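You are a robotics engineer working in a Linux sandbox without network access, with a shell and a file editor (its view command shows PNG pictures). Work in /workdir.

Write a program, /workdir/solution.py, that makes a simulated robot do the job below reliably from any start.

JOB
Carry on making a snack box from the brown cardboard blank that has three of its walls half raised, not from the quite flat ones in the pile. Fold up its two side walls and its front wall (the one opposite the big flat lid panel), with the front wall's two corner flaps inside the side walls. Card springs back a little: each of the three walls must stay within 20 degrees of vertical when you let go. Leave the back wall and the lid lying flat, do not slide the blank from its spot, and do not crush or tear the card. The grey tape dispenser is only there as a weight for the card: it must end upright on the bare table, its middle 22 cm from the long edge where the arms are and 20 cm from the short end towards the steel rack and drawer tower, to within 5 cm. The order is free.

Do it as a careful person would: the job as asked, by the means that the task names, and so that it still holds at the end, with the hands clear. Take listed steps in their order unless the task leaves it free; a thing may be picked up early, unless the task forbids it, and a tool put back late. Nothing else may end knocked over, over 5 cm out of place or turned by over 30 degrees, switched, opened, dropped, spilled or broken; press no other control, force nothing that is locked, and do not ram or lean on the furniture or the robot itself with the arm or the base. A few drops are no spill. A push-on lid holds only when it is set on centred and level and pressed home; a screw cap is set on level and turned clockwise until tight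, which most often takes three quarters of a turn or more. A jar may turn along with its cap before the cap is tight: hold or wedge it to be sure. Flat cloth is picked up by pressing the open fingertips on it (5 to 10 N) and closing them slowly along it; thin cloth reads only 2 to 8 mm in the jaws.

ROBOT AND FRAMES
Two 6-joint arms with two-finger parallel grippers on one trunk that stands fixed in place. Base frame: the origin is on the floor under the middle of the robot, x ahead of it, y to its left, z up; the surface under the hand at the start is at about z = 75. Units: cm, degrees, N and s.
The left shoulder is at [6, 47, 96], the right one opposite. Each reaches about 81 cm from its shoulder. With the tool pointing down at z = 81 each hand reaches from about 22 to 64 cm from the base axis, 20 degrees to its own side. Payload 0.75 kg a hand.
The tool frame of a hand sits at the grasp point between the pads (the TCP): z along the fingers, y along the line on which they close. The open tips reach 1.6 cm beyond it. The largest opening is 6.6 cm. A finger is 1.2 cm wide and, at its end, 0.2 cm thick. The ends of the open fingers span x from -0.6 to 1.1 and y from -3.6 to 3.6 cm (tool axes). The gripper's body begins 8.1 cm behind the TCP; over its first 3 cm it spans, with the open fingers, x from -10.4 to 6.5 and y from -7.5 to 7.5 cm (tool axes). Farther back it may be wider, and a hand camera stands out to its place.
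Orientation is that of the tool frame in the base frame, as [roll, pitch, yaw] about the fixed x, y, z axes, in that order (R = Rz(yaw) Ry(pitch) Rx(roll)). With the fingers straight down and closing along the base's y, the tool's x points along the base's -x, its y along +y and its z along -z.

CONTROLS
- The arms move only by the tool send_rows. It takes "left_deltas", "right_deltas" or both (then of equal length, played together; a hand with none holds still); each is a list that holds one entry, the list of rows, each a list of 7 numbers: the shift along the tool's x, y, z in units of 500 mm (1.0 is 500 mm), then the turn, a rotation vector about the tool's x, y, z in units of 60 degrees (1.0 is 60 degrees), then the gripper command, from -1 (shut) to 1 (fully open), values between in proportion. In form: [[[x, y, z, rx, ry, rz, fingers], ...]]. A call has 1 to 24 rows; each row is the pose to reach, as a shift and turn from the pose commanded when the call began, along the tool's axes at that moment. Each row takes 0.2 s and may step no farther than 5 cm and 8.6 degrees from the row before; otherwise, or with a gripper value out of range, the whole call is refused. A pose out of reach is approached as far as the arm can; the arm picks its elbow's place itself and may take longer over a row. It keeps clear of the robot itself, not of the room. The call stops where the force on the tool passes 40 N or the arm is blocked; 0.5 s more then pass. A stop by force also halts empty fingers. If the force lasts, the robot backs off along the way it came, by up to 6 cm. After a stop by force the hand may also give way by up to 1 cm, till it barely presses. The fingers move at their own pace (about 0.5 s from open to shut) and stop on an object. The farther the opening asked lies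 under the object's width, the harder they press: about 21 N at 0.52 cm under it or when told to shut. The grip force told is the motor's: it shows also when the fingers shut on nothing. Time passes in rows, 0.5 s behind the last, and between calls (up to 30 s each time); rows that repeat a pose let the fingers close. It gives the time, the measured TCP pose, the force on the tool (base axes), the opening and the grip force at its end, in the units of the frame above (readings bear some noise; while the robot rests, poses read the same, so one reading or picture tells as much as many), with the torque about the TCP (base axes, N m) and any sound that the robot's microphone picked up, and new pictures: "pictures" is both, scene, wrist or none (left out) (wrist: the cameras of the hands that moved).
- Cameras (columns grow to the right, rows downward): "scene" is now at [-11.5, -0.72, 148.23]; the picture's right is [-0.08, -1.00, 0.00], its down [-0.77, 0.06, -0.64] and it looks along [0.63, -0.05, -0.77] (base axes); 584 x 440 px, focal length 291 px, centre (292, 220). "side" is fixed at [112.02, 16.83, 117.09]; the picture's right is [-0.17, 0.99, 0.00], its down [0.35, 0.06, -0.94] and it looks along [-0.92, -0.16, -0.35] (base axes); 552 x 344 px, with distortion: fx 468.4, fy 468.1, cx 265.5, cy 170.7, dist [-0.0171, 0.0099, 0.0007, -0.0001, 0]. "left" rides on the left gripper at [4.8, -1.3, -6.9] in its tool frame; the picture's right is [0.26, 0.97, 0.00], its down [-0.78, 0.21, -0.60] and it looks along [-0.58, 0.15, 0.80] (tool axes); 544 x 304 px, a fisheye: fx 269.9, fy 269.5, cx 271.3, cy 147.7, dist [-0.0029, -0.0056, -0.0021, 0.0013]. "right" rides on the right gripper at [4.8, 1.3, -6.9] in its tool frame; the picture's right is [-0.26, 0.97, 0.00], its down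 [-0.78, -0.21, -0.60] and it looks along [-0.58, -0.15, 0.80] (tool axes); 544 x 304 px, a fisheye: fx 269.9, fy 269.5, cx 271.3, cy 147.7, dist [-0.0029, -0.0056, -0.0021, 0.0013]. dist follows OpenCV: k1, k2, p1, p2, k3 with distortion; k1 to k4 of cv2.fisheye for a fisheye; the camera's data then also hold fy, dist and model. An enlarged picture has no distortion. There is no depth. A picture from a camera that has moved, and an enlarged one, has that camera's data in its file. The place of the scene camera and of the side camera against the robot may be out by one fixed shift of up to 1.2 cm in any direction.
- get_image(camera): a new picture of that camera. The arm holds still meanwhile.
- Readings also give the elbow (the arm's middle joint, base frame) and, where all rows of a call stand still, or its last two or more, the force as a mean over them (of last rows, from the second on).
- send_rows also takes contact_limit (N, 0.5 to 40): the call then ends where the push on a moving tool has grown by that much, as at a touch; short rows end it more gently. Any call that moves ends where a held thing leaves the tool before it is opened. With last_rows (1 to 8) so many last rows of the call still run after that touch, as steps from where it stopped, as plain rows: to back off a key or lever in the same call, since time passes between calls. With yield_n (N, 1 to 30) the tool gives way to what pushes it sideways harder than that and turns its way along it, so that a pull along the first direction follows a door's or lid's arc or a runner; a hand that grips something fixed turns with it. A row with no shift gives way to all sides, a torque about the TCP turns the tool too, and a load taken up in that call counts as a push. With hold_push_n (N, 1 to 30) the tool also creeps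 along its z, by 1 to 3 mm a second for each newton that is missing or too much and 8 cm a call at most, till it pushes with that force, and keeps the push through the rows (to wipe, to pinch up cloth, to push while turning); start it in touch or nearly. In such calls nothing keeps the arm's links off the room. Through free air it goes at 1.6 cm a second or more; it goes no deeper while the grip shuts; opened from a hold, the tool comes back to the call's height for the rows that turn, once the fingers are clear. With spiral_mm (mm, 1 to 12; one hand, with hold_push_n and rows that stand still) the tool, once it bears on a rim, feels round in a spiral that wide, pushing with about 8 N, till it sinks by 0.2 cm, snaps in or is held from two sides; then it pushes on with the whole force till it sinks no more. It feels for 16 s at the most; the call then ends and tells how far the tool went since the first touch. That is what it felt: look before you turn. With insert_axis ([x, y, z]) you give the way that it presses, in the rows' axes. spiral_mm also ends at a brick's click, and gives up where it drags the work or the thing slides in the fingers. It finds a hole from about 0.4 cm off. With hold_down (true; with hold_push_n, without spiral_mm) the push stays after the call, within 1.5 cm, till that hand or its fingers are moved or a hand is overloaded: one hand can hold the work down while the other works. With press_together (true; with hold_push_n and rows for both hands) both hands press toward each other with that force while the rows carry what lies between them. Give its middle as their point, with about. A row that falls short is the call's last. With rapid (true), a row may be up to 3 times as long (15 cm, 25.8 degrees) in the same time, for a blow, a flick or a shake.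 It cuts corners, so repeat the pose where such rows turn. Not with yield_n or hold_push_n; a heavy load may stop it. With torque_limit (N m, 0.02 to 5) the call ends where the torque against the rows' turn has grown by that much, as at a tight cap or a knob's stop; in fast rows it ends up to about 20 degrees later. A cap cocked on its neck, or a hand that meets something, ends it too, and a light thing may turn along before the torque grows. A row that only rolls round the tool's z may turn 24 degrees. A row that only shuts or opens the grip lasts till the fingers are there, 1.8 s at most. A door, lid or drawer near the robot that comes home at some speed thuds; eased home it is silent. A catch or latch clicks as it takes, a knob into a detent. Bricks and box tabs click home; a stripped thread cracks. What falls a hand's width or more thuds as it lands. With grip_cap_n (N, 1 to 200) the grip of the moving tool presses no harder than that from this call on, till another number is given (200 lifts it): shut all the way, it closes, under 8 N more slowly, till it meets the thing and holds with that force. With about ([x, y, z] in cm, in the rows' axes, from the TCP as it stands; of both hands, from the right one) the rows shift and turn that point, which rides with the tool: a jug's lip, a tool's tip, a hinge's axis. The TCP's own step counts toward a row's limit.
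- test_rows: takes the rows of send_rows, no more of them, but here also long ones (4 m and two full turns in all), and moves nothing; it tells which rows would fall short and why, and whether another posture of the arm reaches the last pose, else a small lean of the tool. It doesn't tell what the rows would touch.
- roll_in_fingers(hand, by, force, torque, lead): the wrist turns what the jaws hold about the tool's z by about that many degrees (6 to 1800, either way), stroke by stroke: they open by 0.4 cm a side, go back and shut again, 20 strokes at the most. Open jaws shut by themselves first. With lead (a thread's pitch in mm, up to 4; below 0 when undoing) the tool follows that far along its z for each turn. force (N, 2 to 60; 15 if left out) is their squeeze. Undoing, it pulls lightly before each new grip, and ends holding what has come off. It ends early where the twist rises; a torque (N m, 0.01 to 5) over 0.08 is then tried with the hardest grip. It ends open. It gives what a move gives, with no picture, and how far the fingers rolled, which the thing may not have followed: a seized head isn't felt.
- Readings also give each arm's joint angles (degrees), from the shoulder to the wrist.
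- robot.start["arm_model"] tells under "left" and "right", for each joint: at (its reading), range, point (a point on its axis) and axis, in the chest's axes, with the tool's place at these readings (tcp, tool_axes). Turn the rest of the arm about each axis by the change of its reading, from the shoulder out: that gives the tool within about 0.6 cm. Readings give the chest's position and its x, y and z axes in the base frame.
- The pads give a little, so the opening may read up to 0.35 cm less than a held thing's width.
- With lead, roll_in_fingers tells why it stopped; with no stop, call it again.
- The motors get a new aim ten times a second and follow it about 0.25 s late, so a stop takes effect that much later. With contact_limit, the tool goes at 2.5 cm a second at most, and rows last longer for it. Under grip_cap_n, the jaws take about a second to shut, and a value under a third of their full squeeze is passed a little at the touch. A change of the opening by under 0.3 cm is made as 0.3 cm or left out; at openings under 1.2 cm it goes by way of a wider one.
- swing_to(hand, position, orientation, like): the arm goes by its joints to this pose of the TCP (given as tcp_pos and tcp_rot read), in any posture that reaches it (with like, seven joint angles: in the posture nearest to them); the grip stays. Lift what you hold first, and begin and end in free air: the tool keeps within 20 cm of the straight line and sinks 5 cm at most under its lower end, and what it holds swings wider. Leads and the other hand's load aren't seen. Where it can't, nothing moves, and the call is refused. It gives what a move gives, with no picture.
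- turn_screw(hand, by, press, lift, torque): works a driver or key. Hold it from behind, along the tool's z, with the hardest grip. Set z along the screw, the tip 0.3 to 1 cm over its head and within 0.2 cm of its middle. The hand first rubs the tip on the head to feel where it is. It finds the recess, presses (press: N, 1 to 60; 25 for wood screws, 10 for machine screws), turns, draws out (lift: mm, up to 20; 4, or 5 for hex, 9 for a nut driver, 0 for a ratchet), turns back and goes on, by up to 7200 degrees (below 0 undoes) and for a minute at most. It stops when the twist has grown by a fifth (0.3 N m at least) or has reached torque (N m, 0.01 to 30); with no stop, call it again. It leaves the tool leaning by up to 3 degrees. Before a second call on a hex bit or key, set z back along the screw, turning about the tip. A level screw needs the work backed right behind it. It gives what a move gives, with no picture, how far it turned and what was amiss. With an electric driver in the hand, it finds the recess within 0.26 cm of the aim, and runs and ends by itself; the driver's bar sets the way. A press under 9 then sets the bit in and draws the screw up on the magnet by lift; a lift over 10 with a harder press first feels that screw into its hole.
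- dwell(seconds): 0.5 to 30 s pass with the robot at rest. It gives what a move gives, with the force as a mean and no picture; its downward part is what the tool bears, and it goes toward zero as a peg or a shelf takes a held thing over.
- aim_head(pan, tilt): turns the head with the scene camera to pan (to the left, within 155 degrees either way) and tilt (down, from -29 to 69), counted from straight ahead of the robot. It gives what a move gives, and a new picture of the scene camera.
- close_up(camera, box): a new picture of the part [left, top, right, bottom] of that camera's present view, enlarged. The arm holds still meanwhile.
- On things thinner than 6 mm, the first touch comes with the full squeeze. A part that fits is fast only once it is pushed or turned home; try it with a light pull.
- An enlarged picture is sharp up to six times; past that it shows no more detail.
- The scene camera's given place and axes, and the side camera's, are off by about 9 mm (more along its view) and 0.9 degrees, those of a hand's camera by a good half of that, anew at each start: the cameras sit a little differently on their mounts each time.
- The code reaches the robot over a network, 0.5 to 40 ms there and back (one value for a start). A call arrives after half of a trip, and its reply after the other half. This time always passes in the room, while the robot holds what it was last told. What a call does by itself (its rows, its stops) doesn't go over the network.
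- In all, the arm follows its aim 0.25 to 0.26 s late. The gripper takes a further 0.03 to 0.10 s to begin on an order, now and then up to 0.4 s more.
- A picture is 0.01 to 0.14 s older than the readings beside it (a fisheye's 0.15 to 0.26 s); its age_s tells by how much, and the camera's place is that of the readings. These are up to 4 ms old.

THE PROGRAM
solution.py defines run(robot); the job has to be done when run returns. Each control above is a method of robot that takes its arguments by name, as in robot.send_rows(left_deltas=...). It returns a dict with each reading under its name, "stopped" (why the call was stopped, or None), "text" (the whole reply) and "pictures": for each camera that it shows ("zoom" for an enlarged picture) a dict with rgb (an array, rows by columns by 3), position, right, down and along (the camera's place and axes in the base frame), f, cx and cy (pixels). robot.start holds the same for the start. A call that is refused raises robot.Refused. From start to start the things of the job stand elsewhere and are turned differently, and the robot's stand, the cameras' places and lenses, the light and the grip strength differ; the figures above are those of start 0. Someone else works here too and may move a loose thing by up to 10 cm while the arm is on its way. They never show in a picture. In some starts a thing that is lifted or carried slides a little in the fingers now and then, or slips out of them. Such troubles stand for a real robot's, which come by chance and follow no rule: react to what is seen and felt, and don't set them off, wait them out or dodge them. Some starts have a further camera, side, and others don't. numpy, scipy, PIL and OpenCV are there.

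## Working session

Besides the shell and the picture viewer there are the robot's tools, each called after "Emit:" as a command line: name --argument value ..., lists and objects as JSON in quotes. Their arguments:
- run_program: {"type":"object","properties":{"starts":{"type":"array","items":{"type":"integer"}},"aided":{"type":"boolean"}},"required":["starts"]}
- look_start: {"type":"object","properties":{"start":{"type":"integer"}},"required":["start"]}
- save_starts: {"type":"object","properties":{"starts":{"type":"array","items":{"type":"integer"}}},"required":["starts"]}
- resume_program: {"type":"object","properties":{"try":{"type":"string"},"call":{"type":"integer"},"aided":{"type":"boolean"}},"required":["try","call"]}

Start 0 reads:
time_s: 0.0
left_tcp_pos: [39.9, 12.55, 95.86]
left_tcp_rot: [179.4, -0.4, 179.9]
left_force: [1.6, -0.8, 0.5]
left_wrist_torque: [0.03, 0.06, 0.0]
left_finger_gap: 6.61
left_grip_force: 0.1
left_joint angles: [45.5, 26.9, 0.0, 71.2, -0.1, 82.7, 45.4]
left_elbow: [19.2, 33.49, 120.1]
right_tcp_pos: [38.38, -16.51, 95.26]
right_tcp_rot: [-179.5, -0.5, -180.0]
right_force: [0.2, 0.1, -0.1]
right_wrist_torque: [0.0, -0.05, -0.02]
right_finger_gap: 6.61
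right_grip_force: 0.0
right_joint angles: [43.3, 19.4, 0.0, 84.2, 0.1, 77.1, 43.2]
right_elbow: [17.4, -36.3, 122.29]
chest position: [0.0, -0.0, 96.01]
chest axes: [[1.0, -0.0002, 0.0], [0.0002, 1.0, 0.0], [0.0, 0.0, 1.0]]
head pan, tilt: [-4.5, 50.5]
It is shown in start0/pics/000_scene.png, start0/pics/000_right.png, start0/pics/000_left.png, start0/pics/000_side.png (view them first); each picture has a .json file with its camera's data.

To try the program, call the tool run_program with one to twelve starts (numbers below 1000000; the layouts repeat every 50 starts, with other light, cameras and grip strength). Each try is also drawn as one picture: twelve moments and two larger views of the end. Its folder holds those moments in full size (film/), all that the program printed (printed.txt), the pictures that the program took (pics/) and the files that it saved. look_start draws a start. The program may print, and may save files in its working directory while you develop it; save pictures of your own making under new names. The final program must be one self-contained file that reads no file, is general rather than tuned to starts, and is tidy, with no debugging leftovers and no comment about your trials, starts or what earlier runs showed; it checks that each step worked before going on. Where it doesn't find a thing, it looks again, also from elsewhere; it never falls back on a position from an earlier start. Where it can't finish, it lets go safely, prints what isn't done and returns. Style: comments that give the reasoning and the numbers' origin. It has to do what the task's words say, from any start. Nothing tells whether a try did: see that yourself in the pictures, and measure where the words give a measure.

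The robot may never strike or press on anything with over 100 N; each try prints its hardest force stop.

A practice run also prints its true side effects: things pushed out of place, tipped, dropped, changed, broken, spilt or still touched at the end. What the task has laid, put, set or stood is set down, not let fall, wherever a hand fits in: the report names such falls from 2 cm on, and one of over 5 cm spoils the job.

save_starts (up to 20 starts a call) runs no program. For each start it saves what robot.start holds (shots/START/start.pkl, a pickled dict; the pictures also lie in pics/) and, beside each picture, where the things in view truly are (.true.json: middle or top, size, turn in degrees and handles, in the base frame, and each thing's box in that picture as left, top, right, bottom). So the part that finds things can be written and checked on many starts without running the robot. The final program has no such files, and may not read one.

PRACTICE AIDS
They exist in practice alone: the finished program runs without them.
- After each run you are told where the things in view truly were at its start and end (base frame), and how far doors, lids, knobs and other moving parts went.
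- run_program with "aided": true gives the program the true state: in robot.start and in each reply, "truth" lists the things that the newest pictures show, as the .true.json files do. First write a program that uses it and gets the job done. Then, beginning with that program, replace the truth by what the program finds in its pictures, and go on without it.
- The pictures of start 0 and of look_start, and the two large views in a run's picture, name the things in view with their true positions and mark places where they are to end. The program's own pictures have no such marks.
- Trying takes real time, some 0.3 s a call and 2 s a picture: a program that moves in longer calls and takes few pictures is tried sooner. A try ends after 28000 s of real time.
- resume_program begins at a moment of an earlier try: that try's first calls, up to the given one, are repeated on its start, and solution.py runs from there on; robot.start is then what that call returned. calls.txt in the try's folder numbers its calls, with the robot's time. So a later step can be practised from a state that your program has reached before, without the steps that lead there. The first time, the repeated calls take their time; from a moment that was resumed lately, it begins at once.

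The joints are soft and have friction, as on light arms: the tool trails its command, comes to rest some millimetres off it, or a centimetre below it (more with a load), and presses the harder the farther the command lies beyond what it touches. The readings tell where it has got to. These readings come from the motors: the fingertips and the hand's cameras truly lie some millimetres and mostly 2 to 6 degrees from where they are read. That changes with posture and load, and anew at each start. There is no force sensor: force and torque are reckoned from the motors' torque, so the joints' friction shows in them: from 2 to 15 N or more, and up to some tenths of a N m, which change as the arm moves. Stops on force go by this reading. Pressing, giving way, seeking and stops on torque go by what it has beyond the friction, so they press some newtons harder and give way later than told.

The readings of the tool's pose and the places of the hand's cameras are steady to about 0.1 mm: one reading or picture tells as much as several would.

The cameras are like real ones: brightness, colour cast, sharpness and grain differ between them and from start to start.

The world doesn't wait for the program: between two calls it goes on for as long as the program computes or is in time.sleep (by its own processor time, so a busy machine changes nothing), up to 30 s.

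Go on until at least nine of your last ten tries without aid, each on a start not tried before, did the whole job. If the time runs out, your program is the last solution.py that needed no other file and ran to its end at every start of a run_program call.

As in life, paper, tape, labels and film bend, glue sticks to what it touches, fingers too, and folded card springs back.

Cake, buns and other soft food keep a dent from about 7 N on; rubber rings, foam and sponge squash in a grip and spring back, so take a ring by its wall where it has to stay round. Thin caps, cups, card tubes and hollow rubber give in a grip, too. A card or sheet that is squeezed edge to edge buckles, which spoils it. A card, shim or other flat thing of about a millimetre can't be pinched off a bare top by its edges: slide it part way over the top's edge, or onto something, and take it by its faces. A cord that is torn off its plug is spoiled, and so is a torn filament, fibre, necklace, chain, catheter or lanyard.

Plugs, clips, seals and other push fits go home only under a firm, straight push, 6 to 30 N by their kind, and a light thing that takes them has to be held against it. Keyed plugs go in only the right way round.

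```bash
cd /workdir; ls -laR . | head -50; cat start0/pics/*.json; nproc; free -g; python3 -V
```

```text
.:
total 16
drwxr-xr-x  4 agent agent 4096 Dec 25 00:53 .
drwxr-xr-x 22 root  root  4096 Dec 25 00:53 ..
drwxr-xr-x  2 agent agent 4096 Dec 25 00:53 pics
drwxr-xr-x  3 agent agent 4096 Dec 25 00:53 start0

./pics:
total 8
drwxr-xr-x 2 agent agent 4096 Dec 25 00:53 .
drwxr-xr-x 4 agent agent 4096 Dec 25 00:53 ..

./start0:
total 12
drwxr-xr-x 3 agent agent 4096 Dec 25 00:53 .
drwxr-xr-x 4 agent agent 4096 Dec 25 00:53 ..
drwxr-xr-x 2 agent agent 4096 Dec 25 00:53 pics

./start0/pics:
total 1204
drwxr-xr-x 2 agent agent   4096 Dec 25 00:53 .
drwxr-xr-x 3 agent agent   4096 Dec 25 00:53 ..
-rw-r--r-- 1 agent agent    273 Jan  1  1970 000_left.json
-rw-r--r-- 1 agent agent 222368 Jan  1  1970 000_left.png
-rw-r--r-- 1 agent agent    276 Jan  1  1970 000_right.json
-rw-r--r-- 1 agent agent 250597 Jan  1  1970 000_right.png
-rw-r--r-- 1 agent agent    194 Jan  1  1970 000_scene.json
-rw-r--r-- 1 agent agent 420450 Jan  1  1970 000_scene.png
-rw-r--r-- 1 agent agent    274 Jan  1  1970 000_side.json
-rw-r--r-- 1 agent agent 304772 Jan  1  1970 000_side.png
{"position": [35.16, 11.26, 102.77], "right": [-0.2535, 0.9673, 0.013], "down": [0.7804, 0.1965, 0.5936], "along": [0.5716, 0.1606, -0.8047], "f": 269.9, "cx": 271.3, "cy": 147.7, "fy": 269.5, "dist": [-0.0029, -0.0056, -0.0021, 0.0013], "model": "fisheye", "age_s": 0.206}{"position": [33.65, -15.16, 102.22], "right": [0.2569, 0.9664, -0.0095], "down": [0.781, -0.2018, 0.5912], "along": [0.5694, -0.1593, -0.8066], "f": 269.9, "cx": 271.3, "cy": 147.7, "fy": 269.5, "dist": [-0.0029, -0.0056, -0.0021, 0.0013], "model": "fisheye", "age_s": 0.225}{"position": [-11.5, -0.72, 148.23], "right": [-0.0791, -0.9969, 0.0], "down":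 [-0.7696, 0.061, -0.6356], "along": [0.6337, -0.0503, -0.772], "f": 291.3, "cx": 292.0, "cy": 220.0, "age_s": 0.04}{"position": [112.02, 16.83, 117.09], "right": [-0.167, 0.986, 0.0], "down": [0.3473, 0.0588, -0.9359], "along": [-0.9228, -0.1563, -0.3522], "f": 468.4, "cx": 265.5, "cy": 170.7, "fy": 468.1, "dist": [-0.0171, 0.0099, 0.0007, -0.0001, 0], "model": "radial", "age_s": 0.017}2
               total        used        free      shared  buff/cache   available
Mem:               3           0           3           0           0           3
Swap:              0           0           0
Python 3.13.15
```

View /workdir/start0/pics/000_scene.png

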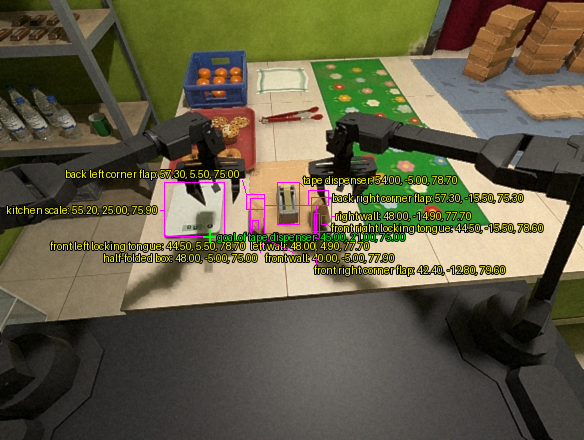

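View /workdir/start0/pics/000_right.png

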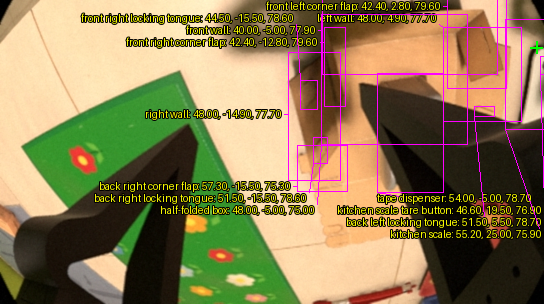

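View /workdir/start0/pics/000_left.png

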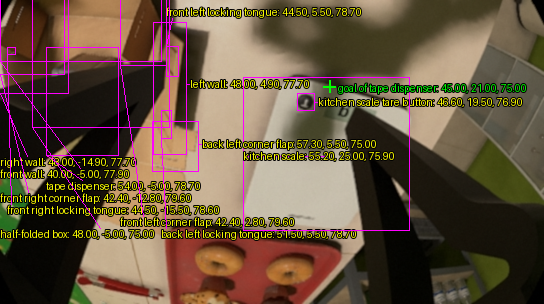

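View /workdir/start0/pics/000_side.png

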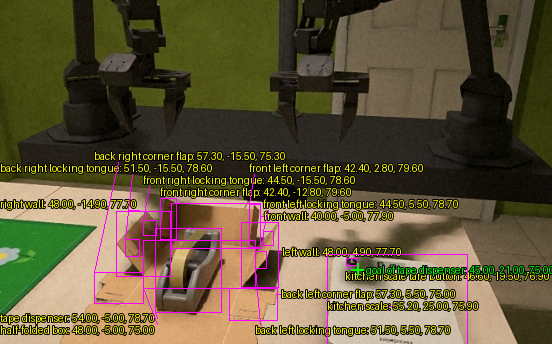

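Emit:
save_starts --starts '[0,1,2,3,4,5,6,7,8,9,10,11,12,13,14,15,16,17,18,19]'

```text
shots/0: start.pkl, pics/000_scene.true.json, pics/000_right.true.json, pics/000_left.true.json, pics/000_side.true.json
shots/1: start.pkl, pics/000_scene.true.json, pics/000_right.true.json, pics/000_left.true.json, pics/000_side.true.json
shots/2: start.pkl, pics/000_scene.true.json, pics/000_right.true.json, pics/000_left.true.json, pics/000_side.true.json
shots/3: start.pkl, pics/000_scene.true.json, pics/000_right.true.json, pics/000_left.true.json, pics/000_side.true.json
shots/4: start.pkl, pics/000_scene.true.json, pics/000_right.true.json, pics/000_left.true.json, pics/000_side.true.json
shots/5: start.pkl, pics/000_scene.true.json, pics/000_right.true.json, pics/000_left.true.json, pics/000_side.true.json
shots/6: start.pkl, pics/000_scene.true.json, pics/000_right.true.json, pics/000_left.true.json, pics/000_side.true.json
shots/7: start.pkl, pics/000_scene.true.json, pics/000_right.true.json, pics/000_left.true.json, pics/000_side.true.json
shots/8: start.pkl, pics/000_scene.true.json, pics/000_right.true.json, pics/000_left.true.json, pics/000_side.true.json
shots/9: start.pkl, pics/000_scene.true.json, pics/000_right.true.json, pics/000_left.true.json, pics/000_side.true.json
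shots/10: start.pkl, pics/000_scene.true.json, pics/000_right.true.json, pics/000_left.true.json, pics/000_side.true.json
shots/11: start.pkl, pics/000_scene.true.json, pics/000_right.true.json, pics/000_left.true.json, pics/000_side.true.json
shots/12: start.pkl, pics/000_scene.true.json, pics/000_right.true.json, pics/000_left.true.json, pics/000_side.true.json
shots/13: start.pkl, pics/000_scene.true.json, pics/000_right.true.json, pics/000_left.true.json, pics/000_side.true.json
shots/14: start.pkl, pics/000_scene.true.json, pics/000_right.true.json, pics/000_left.true.json, pics/000_side.true.json
shots/15: start.pkl, pics/000_scene.true.json, pics/000_right.true.json, pics/000_left.true.json, pics/000_side.true.json
shots/16: start.pkl, pics/000_scene.true.json, pics/000_right.true.json, pics/000_left.true.json, pics/000_side.true.json
shots/17: start.pkl, pics/000_scene.true.json, pics/000_right.true.json, pics/000_left.true.json, pics/000_side.true.json
shots/18: start.pkl, pics/000_scene.true.json, pics/000_right.true.json, pics/000_left.true.json, pics/000_side.true.json
shots/19: start.pkl, pics/000_scene.true.json, pics/000_right.true.json, pics/000_left.true.json, pics/000_side.true.json
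```

```bash
cd /workdir; ls -R shots/0; cat shots/0/pics/000_scene.true.json; echo; cat shots/0/pics/000_side.true.json; echo; python3 -c "
import pickle
s=pickle.load(open('shots/0/start.pkl','rb'))
for k,v in s.items():
    if k=='pictures':
        for c,p in v.items(): print(c,{a:(b if a!='rgb' else b.shape) for a,b in p.items()})
    else: print(k,repr(v))
"
```

```text
shots/0:
pics
start.pkl

shots/0/pics:
000_left.json
000_left.png
000_left.true.json
000_right.json
000_right.png
000_right.true.json
000_scene.json
000_scene.png
000_scene.true.json
000_side.json
000_side.png
000_side.true.json
{"time_s": 0.0, "things": [{"name": "left wall", "centre": [48.0, 4.9, 77.7], "handles": [[48.0, 6.5, 80.1]], "moves": "turns", "axis": [1.0, 0.0, 0.0], "pivot": [48.0, 3.0, 75.0], "now": 55.2, "shut_open": [90.0, 0.0], "box": [250, 198, 264, 237]}, {"name": "right wall", "centre": [48.0, -14.9, 77.7], "handles": [[48.0, -16.5, 80.0]], "moves": "turns", "axis": [-1.0, 0.0, 0.0], "pivot": [48.0, -13.0, 75.0], "now": 54.9, "shut_open": [90.0, 0.0], "box": [311, 197, 331, 231]}, {"name": "front wall", "centre": [40.0, -5.0, 77.9], "handles": [[38.5, -5.0, 80.1]], "moves": "turns", "axis": [0.0, 1.0, 0.0], "pivot": [42.0, -5.0, 75.0], "now": 55.2, "shut_open": [90.0, 0.0], "box": [265, 233, 319, 238]}, {"name": "tape dispenser", "centre": [54.0, -5.0, 78.7], "size": [15.0, 5.8, 7.2], "yaw": 0.0, "tilt": 0, "foot_top_z": [75.1, 82.3], "box": [277, 182, 299, 224]}, {"name": "packing table's front", "top": [38.0, 7.0, 75.0], "size": [60.0, 26.0], "yaw": -90.0}, {"name": "front right corner flap", "centre": [42.4, -12.8, 79.6], "handles": [[44.2, -12.8, 80.8]], "moves": "turns", "axis": [-0.57, 0.0, 0.82], "pivot": [40.0, -12.8, 77.9], "now": 90.0, "shut_open": [90.0, 0.0], "box":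 [314, 213, 319, 234]}, {"name": "front right locking tongue", "centre": [44.5, -15.5, 78.6], "moves": "turns", "axis": [1.0, 0.0, 0.0], "pivot": [44.5, -16.3, 79.7], "now": -0.0, "shut_open": [25.0, 0.0], "box": [321, 215, 327, 224]}, {"name": "front left locking tongue", "centre": [44.5, 5.5, 78.7], "moves": "turns", "axis": [-1.0, 0.0, 0.0], "pivot": [44.5, 6.2, 79.7], "now": -0.0, "shut_open": [25.0, 0.0], "box": [252, 220, 258, 229]}, {"name": "front left corner flap", "centre": [42.4, 2.8, 79.6], "handles": [[44.2, 2.8, 80.8]], "moves": "turns", "axis": [0.57, 0.0, -0.82], "pivot": [40.0, 2.8, 77.9], "now": 90.0, "shut_open": [90.0, 0.0]}, {"name": "back right locking tongue", "centre": [51.5, -15.5, 78.6], "moves": "turns", "axis": [1.0, 0.0, 0.0], "pivot": [51.5, -16.3, 79.7], "now": -0.0, "shut_open": [25.0, 0.0]}, {"name": "kitchen scale tare button", "centre": [46.6, 19.5, 76.9], "handles": [[46.6, 19.5, 77.1]], "moves": "slides", "axis": [0.0, 0.0, -1.0], "now": -0.0, "shut_open": [0.0, 0.2]}, {"name": "back left locking tongue", "centre": [51.5, 5.5, 78.7], "moves": "turns", "axis": [-1.0, 0.0, 0.0], "pivot": [51.5, 6.2, 79.7], "now": -0.0, "shut_open": [25.0, 0.0]}, {"name": "half-folded box", "centre": [48.0, -5.0, 75.0], "size": [12.0, 16.0, 0.1], "yaw": 180.0, "tilt": 0, "foot_top_z": [75.0, 75.1], "box": [264, 205, 316, 237]}, {"name": "back right corner flap", "centre": [57.3, -15.5, 75.3], "handles": [[57.5, -17.9, 75.5]], "moves": "turns", "axis": [-1.0, 0.0, 0.0], "pivot": [57.5, -12.8, 75.0], "now": 4.7, "shut_open": [90.0, 0.0], "box": [308, 190, 328, 205]}, {"name": "kitchen scale", "centre": [55.2, 25.0, 75.9], "size": [17.0, 22.0, 1.8], "yaw": -90.0, "tilt": 0, "foot_top_z": [75.0, 76.8], "box": [164, 182, 224, 236]}, {"name": "back left corner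 flap", "centre": [57.3, 5.5, 75.0], "handles": [[57.5, 7.9, 75.1]], "moves": "turns", "axis": [1.0, 0.0, 0.0], "pivot": [57.5, 2.8, 75.0], "now": 0.0, "shut_open": [90.0, 0.0], "box": [246, 194, 264, 209]}]}
{"time_s": 0.0, "things": [{"name": "left wall", "centre": [48.0, 4.9, 77.7], "handles": [[48.0, 6.5, 80.1]], "moves": "turns", "axis": [1.0, 0.0, 0.0], "pivot": [48.0, 3.0, 75.0], "now": 55.2, "shut_open": [90.0, 0.0], "box": [241, 222, 278, 287]}, {"name": "right wall", "centre": [48.0, -14.9, 77.7], "handles": [[48.0, -16.5, 80.0]], "moves": "turns", "axis": [-1.0, 0.0, 0.0], "pivot": [48.0, -13.0, 75.0], "now": 54.9, "shut_open": [90.0, 0.0], "box": [116, 211, 170, 276]}, {"name": "front wall", "centre": [40.0, -5.0, 77.9], "handles": [[38.5, -5.0, 80.1]], "moves": "turns", "axis": [0.0, 1.0, 0.0], "pivot": [42.0, -5.0, 75.0], "now": 55.2, "shut_open": [90.0, 0.0], "box": [171, 203, 260, 248]}, {"name": "tape dispenser", "centre": [54.0, -5.0, 78.7], "size": [15.0, 5.8, 7.2], "yaw": 0.0, "tilt": 0, "foot_top_z": [75.1, 82.3], "box": [155, 228, 221, 312]}, {"name": "packing table's front", "top": [38.0, 7.0, 75.0], "size": [60.0, 26.0], "yaw": -90.0}, {"name": "front right corner flap", "centre": [42.4, -12.8, 79.6], "handles": [[44.2, -12.8, 80.8]], "moves": "turns", "axis": [-0.57, 0.0, 0.82], "pivot": [40.0, -12.8, 77.9], "now": 90.0, "shut_open": [90.0, 0.0], "box": [160, 198, 176, 239]}, {"name": "front right locking tongue", "centre": [44.5, -15.5, 78.6], "moves": "turns", "axis": [1.0, 0.0, 0.0], "pivot": [44.5, -16.3, 79.7], "now": -0.0, "shut_open": [25.0, 0.0], "box": [143, 220, 156, 235]}, {"name": "front left locking tongue", "centre": [44.5, 5.5, 78.7], "moves": "turns", "axis": [-1.0, 0.0, 0.0], "pivot": [44.5, 6.2, 79.7], "now": -0.0, "shut_open":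 [25.0, 0.0], "box": [263, 231, 273, 245]}, {"name": "front left corner flap", "centre": [42.4, 2.8, 79.6], "handles": [[44.2, 2.8, 80.8]], "moves": "turns", "axis": [0.57, 0.0, -0.82], "pivot": [40.0, 2.8, 77.9], "now": 90.0, "shut_open": [90.0, 0.0], "box": [249, 204, 260, 247]}, {"name": "back right locking tongue", "centre": [51.5, -15.5, 78.6], "moves": "turns", "axis": [1.0, 0.0, 0.0], "pivot": [51.5, -16.3, 79.7], "now": -0.0, "shut_open": [25.0, 0.0], "box": [125, 239, 139, 256]}, {"name": "kitchen scale tare button", "centre": [46.6, 19.5, 76.9], "handles": [[46.6, 19.5, 77.1]], "moves": "slides", "axis": [0.0, 0.0, -1.0], "now": -0.0, "shut_open": [0.0, 0.2], "box": [346, 258, 357, 265]}, {"name": "back left locking tongue", "centre": [51.5, 5.5, 78.7], "moves": "turns", "axis": [-1.0, 0.0, 0.0], "pivot": [51.5, 6.2, 79.7], "now": -0.0, "shut_open": [25.0, 0.0], "box": [255, 251, 266, 268]}, {"name": "half-folded box", "centre": [48.0, -5.0, 75.0], "size": [12.0, 16.0, 0.1], "yaw": 180.0, "tilt": 0, "foot_top_z": [75.0, 75.1], "box": [143, 240, 255, 288]}, {"name": "back right corner flap", "centre": [57.3, -15.5, 75.3], "handles": [[57.5, -17.9, 75.5]], "moves": "turns", "axis": [-1.0, 0.0, 0.0], "pivot": [57.5, -12.8, 75.0], "now": 4.7, "shut_open": [90.0, 0.0], "box": [94, 272, 143, 303]}, {"name": "kitchen scale", "centre": [55.2, 25.0, 75.9], "size": [17.0, 22.0, 1.8], "yaw": -90.0, "tilt": 0, "foot_top_z": [75.0, 76.8], "box": [327, 254, 467, 353]}, {"name": "back left corner flap", "centre": [57.3, 5.5, 75.0], "handles": [[57.5, 7.9, 75.1]], "moves": "turns", "axis": [1.0, 0.0, 0.0], "pivot": [57.5, 2.8, 75.0], "now": 0.0, "shut_open": [90.0, 0.0], "box": [229, 288, 277, 320]}]}
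stopped None
text 'time_s: 0.0\nleft_tcp_pos: [39.9, 12.55, 95.86]\nleft_tcp_rot: [179.4, -0.4, 179.9]\nleft_force: [1.6, -0.8, 0.5]\nleft_wrist_torque: [0.03, 0.06, 0.0]\nleft_finger_gap: 6.61\nleft_grip_force: 0.1\nleft_joint angles: [45.5, 26.9, 0.0, 71.2, -0.1, 82.7, 45.4]\nleft_elbow: [19.2, 33.49, 120.1]\nright_tcp_pos: [38.38, -16.51, 95.26]\nright_tcp_rot: [-179.5, -0.5, -180.0]\nright_force: [0.2, 0.1, -0.1]\nright_wrist_torque: [0.0, -0.05, -0.02]\nright_finger_gap: 6.61\nright_grip_force: 0.0\nright_joint angles: [43.3, 19.4, 0.0, 84.2, 0.1, 77.1, 43.2]\nright_elbow: [17.4, -36.3, 122.29]\nchest position: [0.0, -0.0, 96.01]\nchest axes: [[1.0, -0.0002, 0.0], [0.0002, 1.0, 0.0], [0.0, 0.0, 1.0]]\nhead pan, tilt: [-4.5, 50.5]'
time_s 0.0
left_tcp_pos [39.9, 12.55, 95.86]
left_tcp_rot [179.4, -0.4, 179.9]
left_force [1.6, -0.8, 0.5]
left_wrist_torque [0.03, 0.06, 0.0]
left_finger_gap 6.61
left_grip_force 0.1
left_joint angles [45.5, 26.9, 0.0, 71.2, -0.1, 82.7, 45.4]
left_elbow [19.2, 33.49, 120.1]
right_tcp_pos [38.38, -16.51, 95.26]
right_tcp_rot [-179.5, -0.5, -180.0]
right_force [0.2, 0.1, -0.1]
right_wrist_torque [0.0, -0.05, -0.02]
right_finger_gap 6.61
right_grip_force 0.0
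right_joint angles [43.3, 19.4, 0.0, 84.2, 0.1, 77.1, 43.2]
right_elbow [17.4, -36.3, 122.29]
chest position [0.0, -0.0, 96.01]
chest axes [[1.0, -0.0002, 0.0], [0.0002, 1.0, 0.0], [0.0, 0.0, 1.0]]
head pan, tilt [-4.5, 50.5]
scene {'position': array([-11.5 ,  -0.72, 148.23]), 'right': array([-0.0791, -0.9969,  0.    ]), 'down': array([-0.7696,  0.061 , -0.6356]), 'along': array([ 0.6337, -0.0503, -0.772 ]), 'f': 291.3, 'cx': 292.0, 'cy': 220.0, 'age_s': 0.04, 'rgb': (440, 584, 3)}
right {'position': array([ 33.65, -15.16, 102.22]), 'right': array([ 0.2569,  0.9664, -0.0095]), 'down': array([ 0.781 , -0.2018,  0.5912]), 'along': array([ 0.5694, -0.1593, -0.8066]), 'f': 269.9, 'cx': 271.3, 'cy': 147.7, 'fy': 269.5, 'dist': array([-0.0029, -0.0056, -0.0021,  0.0013]), 'model': 'fisheye', 'age_s': 0.225, 'rgb': (304, 544, 3)}
left {'position': array([ 35.16,  11.26, 102.77]), 'right': array([-0.2535,  0.9673,  0.013 ]), 'down': array([0.7804, 0.1965, 0.5936]), 'along': array([ 0.5716,  0.1606, -0.8047]), 'f': 269.9, 'cx': 271.3, 'cy': 147.7, 'fy': 269.5, 'dist': array([-0.0029, -0.0056, -0.0021,  0.0013]), 'model': 'fisheye', 'age_s': 0.206, 'rgb': (304, 544, 3)}
side {'position': array([112.02,  16.83, 117.09]), 'right': array([-0.167,  0.986,  0.   ]), 'down': array([ 0.3473,  0.0588, -0.9359]), 'along': array([-0.9228, -0.1563, -0.3522]), 'f': 468.4, 'cx': 265.5, 'cy': 170.7, 'fy': 468.1, 'dist': array([-0.0171,  0.0099,  0.0007, -0.0001,  0.    ]), 'model': 'radial', 'age_s': 0.017, 'rgb': (344, 552, 3)}
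arm_model {'left': {'at': [45.49, 26.89, 0.0, 71.2, -0.09, 82.68, 45.39], 'range': [[-175.0, 175.0], [-104.0, 70.0], [0.0, 0.0], [2.0, 178.0], [-175.0, 175.0], [-105.0, 126.0], [-175.0, 175.0]], 'point': [[6.0, 47.0, -4.81], [6.0, 47.0, 0.0], [6.0, 47.0, 0.0], [19.23, 33.54, 24.06], [33.11, 19.41, 21.25], [40.05, 12.35, 19.84], [39.97, 12.46, 9.37]], 'axis': [[0.0, 0.0, -1.0], [0.7132, 0.701, 0.0], [0.0, 0.0, 0.0], [0.7132, 0.701, 0.0], [-0.694, 0.7061, 0.1407], [0.7133, 0.7008, 0.0015], [0.0083, -0.0106, 0.9999]], 'slides': [False, False, False, False, False, False, False], 'tcp': [39.9, 12.56, -0.13], 'tool_axes': [[-1.0, 0.0012, 0.0075], [0.0013, 0.9999, 0.0106], [-0.0075, 0.0106, -0.9999]]}, 'right': {'at': [43.28, 19.45, 0.0, 84.19, 0.05, 77.12, 43.2], 'range': [[-175.0, 175.0], [-104.0, 70.0], [0.0, 0.0], [2.0, 178.0], [-175.0, 175.0], [-105.0, 126.0], [-175.0, 175.0]], 'point': [[6.0, -47.0, -4.8], [6.0, -47.0, 0.0], [6.0, -47.0, 0.0], [17.36, -36.3, 26.31], [31.51, -22.98, 21.59], [38.58, -16.31, 19.24], [38.48, -16.4, 8.76]], 'axis': [[0.0, 0.0, 1.0], [-0.6856, 0.728, 0.0], [0.0, 0.0, 0.0], [-0.6856, 0.728, 0.0], [0.7075, 0.6663, -0.2357], [-0.6854, 0.7281, 0.0009], [-0.0102, -0.0083, -0.9999]], 'slides': [False, False, False, False, False, False, False], 'tcp': [38.39, -16.48, -0.74], 'tool_axes': [[-1.0, -0.0004, 0.0094], [-0.0005, 1.0, -0.0083], [-0.0094, -0.0083, -0.9999]]}}
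```

```bash
cd /workdir; mkdir -p dev view; cat > dev/mont.py <<'E'
import sys,pickle,numpy as np,cv2
def mont(imgs,cols,scale=1):
    h=max(i.shape[0] for i in imgs); w=max(i.shape[1] for i in imgs)
    rows=(len(imgs)+cols-1)//cols
    M=np.zeros((rows*h,cols*w,3),np.uint8)
    for k,i in enumerate(imgs):
        M[k//cols*h:k//cols*h+i.shape[0],k%cols*w:k%cols*w+i.shape[1]]=i
    if scale!=1: M=cv2.resize(M,None,fx=scale,fy=scale,interpolation=cv2.INTER_CUBIC if scale>1 else cv2.INTER_AREA)
    return M
def save(p,M): cv2.imwrite(p,M[...,::-1])
E
python3 -c "
import sys; sys.path.insert(0,'dev')
from mont import *
import json
s=pickle.load(open('shots/0/start.pkl','rb'))
P=s['pictures']
save('view/a.png',mont([P[c]['rgb'] for c in ['scene','side','left','right']],2,1.6))
ims=[pickle.load(open(f'shots/{i}/start.pkl','rb'))['pictures']['scene']['rgb'] for i in range(1,10)]
save('view/b.png',mont(ims,3))
for i in range(20):
    s=pickle.load(open(f'shots/{i}/start.pkl','rb'))
    T={}
    for c in s['pictures']:
        try:
          for t in json.load(open(f'shots/{i}/pics/000_{c}.true.json'))['things']: T[t['name']]=t
        except Exception as e: print(e)
    print(i,list(s['pictures']),s['chest position'],s['head pan, tilt'],s['left_tcp_pos'],s['right_tcp_pos'])
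    for n,t in T.items():
        if 'size' in t: print('    ',n,t.get('centre',t.get('top')),t['size'],t['yaw'])
    print('    ',[(n,t['now']) for n,t in T.items() if 'now' in t and 'tongue' not in n and 'button' not in n])
"
```

```text
0 ['scene', 'right', 'left', 'side'] [0.0, -0.0, 96.01] [-4.5, 50.5] [39.9, 12.55, 95.86] [38.38, -16.51, 95.26]
     tape dispenser [54.0, -5.0, 78.7] [15.0, 5.8, 7.2] 0.0
     packing table's front [38.0, 7.0, 75.0] [60.0, 26.0] -90.0
     half-folded box [48.0, -5.0, 75.0] [12.0, 16.0, 0.1] 180.0
     kitchen scale [55.2, 25.0, 75.9] [17.0, 22.0, 1.8] -90.0
     [('left wall', 55.2), ('right wall', 54.9), ('front wall', 55.2), ('front right corner flap', 90.0), ('front left corner flap', 90.0), ('back right corner flap', 4.7), ('back left corner flap', 0.0)]
1 ['scene', 'right', 'left', 'side'] [0.01, 0.01, 96.01] [4.8, 52.9] [32.34, 14.43, 103.5] [38.02, -17.36, 99.63]
     tape dispenser [54.0, -5.0, 78.7] [15.0, 5.8, 7.2] 0.0
     packing table's front [38.0, 7.0, 75.0] [60.0, 26.0] -90.0
     half-folded box [48.0, -5.0, 75.0] [12.0, 16.0, 0.1] 180.0
     [('left wall', 54.9), ('right wall', 54.9), ('front wall', 55.0), ('front right corner flap', 90.0), ('front left corner flap', 90.0), ('back right corner flap', 0.1), ('back wall', 0.0), ('right lid skirt', 0.0)]
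2 ['scene', 'right', 'left', 'side'] [0.0, -0.0, 96.02] [12.7, 62.1] [34.89, 6.02, 97.52] [37.02, -19.3, 95.24]
     tape dispenser [54.0, -10.0, 78.7] [15.0, 5.8, 7.2] 0.0
     packing table's front [38.0, 2.0, 75.0] [60.0, 26.0] -90.0
     half-folded box [48.0, -10.0, 75.0] [12.0, 16.0, 0.1] 180.0
     kitchen scale [49.3, 20.0, 75.9] [17.0, 22.0, 1.8] -90.0
     [('left wall', 55.2), ('right wall', 54.9), ('front wall', 55.2), ('front right corner flap', 90.0), ('front left corner flap', 90.0), ('back right corner flap', 5.0), ('back wall', 0.0)]
3 ['scene', 'right', 'left', 'side'] [0.0, 0.0, 96.0] [12.1, 43.4] [33.46, 11.46, 101.01] [37.83, -17.7, 94.1]
     tape dispenser [54.0, -5.0, 78.7] [15.0, 5.8, 7.2] 0.0
     packing table's front [38.0, 7.0, 75.0] [60.0, 26.0] -90.0
     half-folded box [48.0, -5.0, 75.0] [12.0, 16.0, 0.1] -180.0
     [('left wall', 54.9), ('right wall', 54.9), ('front wall', 55.0), ('front right corner flap', 90.0), ('front left corner flap', 90.0), ('back right corner flap', 0.1), ('back wall', 0.0), ('right lid skirt', 0.0)]
4 ['scene', 'right', 'left', 'side'] [0.01, -0.01, 95.99] [12.2, 53.1] [34.2, 9.11, 104.02] [32.19, -14.79, 102.82]
     tape dispenser [54.0, -5.0, 78.7] [15.0, 5.8, 7.2] 0.0
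     packing table's front [38.0, 7.0, 75.0] [60.0, 26.0] -90.0
     half-folded box [48.0, -5.0, 75.0] [12.0, 16.0, 0.1] -180.0
     kitchen scale [52.0, 25.0, 75.9] [17.0, 22.0, 1.8] -90.0
     [('left wall', 54.9), ('right wall', 54.8), ('front wall', 54.9), ('front right corner flap', 90.0), ('front left corner flap', 90.0), ('back left corner flap', 0.0), ('back right corner flap', 0.1)]
5 ['scene', 'right', 'left', 'side'] [0.01, -0.01, 96.02] [10.7, 55.9] [34.99, 5.18, 95.83] [47.34, -30.96, 95.99]
     tape dispenser [54.0, -15.0, 78.7] [15.0, 5.8, 7.2] 0.0
     packing table's front [38.0, -3.0, 75.0] [60.0, 26.0] -90.0
     kitchen scale [49.1, 15.0, 75.9] [17.0, 22.0, 1.8] -90.0
     half-folded box [48.0, -15.0, 75.0] [12.0, 16.0, 0.1] 180.0
     [('left wall', 55.2), ('right wall', 54.9), ('front wall', 55.2), ('front right corner flap', 90.0), ('front left corner flap', 90.0), ('back right corner flap', 4.8), ('back wall', 0.0)]
6 ['scene', 'right', 'left', 'side'] [-0.02, -0.0, 95.99] [-7.6, 50.1] [41.34, 6.32, 94.38] [42.04, -25.8, 95.43]
     tape dispenser [54.0, -10.0, 78.7] [15.0, 5.8, 7.2] 0.0
     packing table's front [38.0, 2.0, 75.0] [60.0, 26.0] -90.0
     half-folded box [48.0, -10.0, 75.0] [12.0, 16.0, 0.1] -180.0
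     kitchen scale [60.1, 20.0, 75.9] [17.0, 22.0, 1.8] -90.0
     [('left wall', 54.9), ('right wall', 54.9), ('front wall', 55.0), ('front left corner flap', 90.0), ('front right corner flap', 90.0), ('back left corner flap', 0.1), ('back right corner flap', 0.1)]
7 ['scene', 'right', 'left', 'side'] [-0.02, 0.01, 96.0] [10.4, 43.8] [34.85, 6.43, 97.71] [40.98, -32.04, 103.49]
     tape dispenser [54.0, -10.0, 78.7] [15.0, 5.8, 7.2] 0.0
     packing table's front [38.0, 2.0, 75.0] [60.0, 26.0] -90.0
     half-folded box [48.0, -10.0, 75.0] [12.0, 16.0, 0.1] -180.0
     [('left wall', 54.9), ('right wall', 54.9), ('front wall', 55.0), ('front left corner flap', 90.0), ('front right corner flap', 90.0), ('back left corner flap', 0.1), ('back right corner flap', 0.1), ('back wall', 0.0)]
8 ['scene', 'right', 'left', 'side'] [0.01, -0.0, 96.0] [1.3, 59.6] [40.67, 9.55, 96.1] [35.75, -29.96, 102.86]
     tape dispenser [54.0, -15.0, 78.7] [15.0, 5.8, 7.2] 0.0
     packing table's front [38.0, -3.0, 75.0] [60.0, 26.0] -90.0
     kitchen scale [64.0, 23.6, 75.9] [17.0, 22.0, 1.8] -90.0
     half-folded box [48.0, -15.0, 75.0] [12.0, 16.0, 0.1] 180.0
     [('left wall', 54.9), ('right wall', 54.9), ('front wall', 55.0), ('front left corner flap', 90.0), ('front right corner flap', 90.0), ('back left corner flap', 0.1), ('back right corner flap', 0.1)]
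9 ['scene', 'right', 'left', 'side'] [0.0, 0.0, 96.01] [17.9, 50.0] [33.27, 12.27, 102.2] [32.97, -12.91, 102.24]
     tape dispenser [59.0, -5.0, 78.7] [15.0, 5.8, 7.2] 0.0
     packing table's front [43.0, 7.0, 75.0] [60.0, 26.0] -90.0
     half-folded box [53.0, -5.0, 75.0] [12.0, 16.0, 0.1] -180.0
     [('left wall', 54.9), ('right wall', 54.9), ('front wall', 55.0), ('front right corner flap', 90.0), ('front left corner flap', 90.0), ('back right corner flap', 0.1), ('back left corner flap', 0.1), ('back wall', 0.0)]
10 ['scene', 'right', 'left', 'side'] [-0.01, 0.01, 95.98] [15.0, 59.2] [33.76, 10.54, 100.09] [36.43, -20.5, 100.77]
     tape dispenser [54.0, -10.0, 78.7] [15.0, 5.8, 7.2] 0.0
     packing table's front [38.0, 2.0, 75.0] [60.0, 26.0] -90.0
     half-folded box [48.0, -10.0, 75.0] [12.0, 16.0, 0.1] 180.0
     [('left wall', 54.9), ('right wall', 54.9), ('front wall', 55.0), ('front right corner flap', 90.0), ('front left corner flap', 90.0), ('back right corner flap', 0.1), ('back wall', 0.0), ('back left corner flap', 0.1)]
11 ['scene', 'right', 'left', 'side'] [-0.03, -0.01, 96.01] [-3.9, 49.0] [34.83, 6.41, 102.56] [40.74, -30.17, 99.0]
     tape dispenser [54.0, -15.0, 78.7] [15.0, 5.8, 7.2] 0.0
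     packing table's front [38.0, -3.0, 75.0] [60.0, 26.0] -90.0
     half-folded box [48.0, -15.0, 75.0] [12.0, 16.0, 0.1] 180.0
     [('left wall', 54.9), ('right wall', 54.9), ('front wall', 55.0), ('front right corner flap', 90.0), ('front left corner flap', 90.0), ('back right corner flap', 0.1), ('back wall', 0.0), ('right lid skirt', 0.0)]
12 ['scene', 'right', 'left', 'side'] [-0.0, 0.01, 95.99] [15.6, 56.3] [33.77, 10.58, 99.31] [35.79, -21.62, 101.39]
     tape dispenser [54.0, -5.0, 78.7] [15.0, 5.8, 7.2] 0.0
     packing table's front [38.0, 7.0, 75.0] [60.0, 26.0] -90.0
     half-folded box [48.0, -5.0, 75.0] [12.0, 16.0, 0.1] 180.0
     kitchen scale [57.8, 25.0, 75.9] [17.0, 22.0, 1.8] -90.0
     [('left wall', 54.9), ('right wall', 54.9), ('front wall', 55.0), ('front left corner flap', 90.0), ('front right corner flap', 90.0), ('back left corner flap', 0.1), ('back right corner flap', 0.1)]
13 ['scene', 'right', 'left', 'side'] [-0.01, -0.01, 96.02] [-1.7, 52.9] [38.17, 17.05, 98.18] [32.09, -14.95, 104.38]
     tape dispenser [54.0, -5.0, 78.7] [15.0, 5.8, 7.2] 0.0
     packing table's front [38.0, 7.0, 75.0] [60.0, 26.0] -90.0
     half-folded box [48.0, -5.0, 75.0] [12.0, 16.0, 0.1] 180.0
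     kitchen scale [64.0, 32.1, 75.9] [17.0, 22.0, 1.8] -90.0
     [('left wall', 54.9), ('right wall', 54.9), ('front wall', 55.0), ('front left corner flap', 90.0), ('front right corner flap', 90.0), ('back left corner flap', 0.1), ('back wall', 0.0)]
14 ['scene', 'right', 'left', 'side'] [0.01, 0.02, 96.01] [17.9, 58.3] [34.61, 7.63, 101.59] [47.49, -35.47, 96.6]
     tape dispenser [54.0, -10.0, 78.7] [15.0, 5.8, 7.2] 0.0
     packing table's front [38.0, 2.0, 75.0] [60.0, 26.0] -90.0
     half-folded box [48.0, -10.0, 75.0] [12.0, 16.0, 0.1] -180.0
     [('left wall', 54.9), ('right wall', 54.9), ('front wall', 55.0), ('front left corner flap', 90.0), ('front right corner flap', 90.0), ('back right corner flap', 0.1), ('right lid skirt', 0.0), ('back wall', 0.0)]
15 ['scene', 'right', 'left', 'side'] [0.01, -0.01, 96.01] [13.4, 63.8] [35.4, 1.69, 99.74] [42.65, -41.04, 103.16]
     tape dispenser [54.0, -15.0, 78.7] [15.0, 5.8, 7.2] 0.0
     packing table's front [38.0, -3.0, 75.0] [60.0, 26.0] -90.0
     half-folded box [48.0, -15.0, 75.0] [12.0, 16.0, 0.1] 180.0
     kitchen scale [53.9, 15.0, 75.9] [17.0, 22.0, 1.8] -90.0
     [('left wall', 55.0), ('right wall', 54.6), ('front wall', 54.8), ('front left corner flap', 90.0), ('front right corner flap', 90.0), ('back left corner flap', 2.6), ('back right corner flap', 4.7)]
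16 ['scene', 'right', 'left', 'side'] [-0.01, -0.02, 96.0] [-16.5, 51.4] [34.84, 6.39, 98.69] [39.77, -29.92, 103.51]
     tape dispenser [59.0, -15.0, 78.7] [15.0, 5.8, 7.2] 0.0
     packing table's front [43.0, -3.0, 75.0] [60.0, 26.0] -90.0
     kitchen scale [55.7, 15.0, 75.9] [17.0, 22.0, 1.8] -90.0
     half-folded box [53.0, -15.0, 75.0] [12.0, 16.0, 0.1] 180.0
     [('left wall', 54.9), ('right wall', 54.8), ('front wall', 54.8), ('front right corner flap', 90.0), ('front left corner flap', 90.0), ('back right corner flap', 0.1), ('back left corner flap', 0.0)]
17 ['scene', 'right', 'left', 'side'] [0.0, 0.0, 96.01] [-0.2, 43.8] [34.97, 5.69, 102.95] [47.85, -27.22, 94.32]
     tape dispenser [54.0, -10.0, 78.7] [15.0, 5.8, 7.2] 0.0
     packing table's front [38.0, 2.0, 75.0] [60.0, 26.0] -90.0
     half-folded box [48.0, -10.0, 75.0] [12.0, 16.0, 0.1] -180.0
     [('left wall', 54.9), ('right wall', 54.9), ('front wall', 55.0), ('front right corner flap', 90.0), ('back right corner flap', 0.1), ('front left corner flap', 90.0), ('back wall', 0.0), ('right lid skirt', 0.0)]
18 ['scene', 'right', 'left', 'side'] [0.01, -0.0, 95.98] [-9.3, 45.1] [34.76, 6.89, 101.57] [34.57, -23.49, 100.63]
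     tape dispenser [54.0, -10.0, 78.7] [15.0, 5.8, 7.2] 0.0
     packing table's front [38.0, 2.0, 75.0] [60.0, 26.0] -90.0
     half-folded box [48.0, -10.0, 75.0] [12.0, 16.0, 0.1] 180.0
     kitchen scale [53.6, 20.0, 75.9] [17.0, 22.0, 1.8] -90.0
     [('left wall', 55.0), ('right wall', 54.6), ('front wall', 54.7), ('front right corner flap', 90.0), ('front left corner flap', 90.0), ('back right corner flap', 5.4), ('back left corner flap', 0.2)]
19 ['scene', 'right', 'left', 'side'] [0.0, -0.01, 96.02] [3.7, 60.7] [39.43, 13.71, 95.24] [42.87, -25.5, 99.5]
     tape dispenser [54.0, -5.0, 78.7] [15.0, 5.8, 7.2] 0.0
     packing table's front [38.0, 7.0, 75.0] [60.0, 26.0] -90.0
     kitchen scale [53.8, 25.0, 75.9] [17.0, 22.0, 1.8] -90.0
     half-folded box [48.0, -5.0, 75.0] [12.0, 16.0, 0.1] -180.0
     [('left wall', 55.0), ('right wall', 54.7), ('front wall', 54.7), ('front left corner flap', 90.0), ('front right corner flap', 90.0), ('back left corner flap', 3.3), ('back right corner flap', 5.3)]
```

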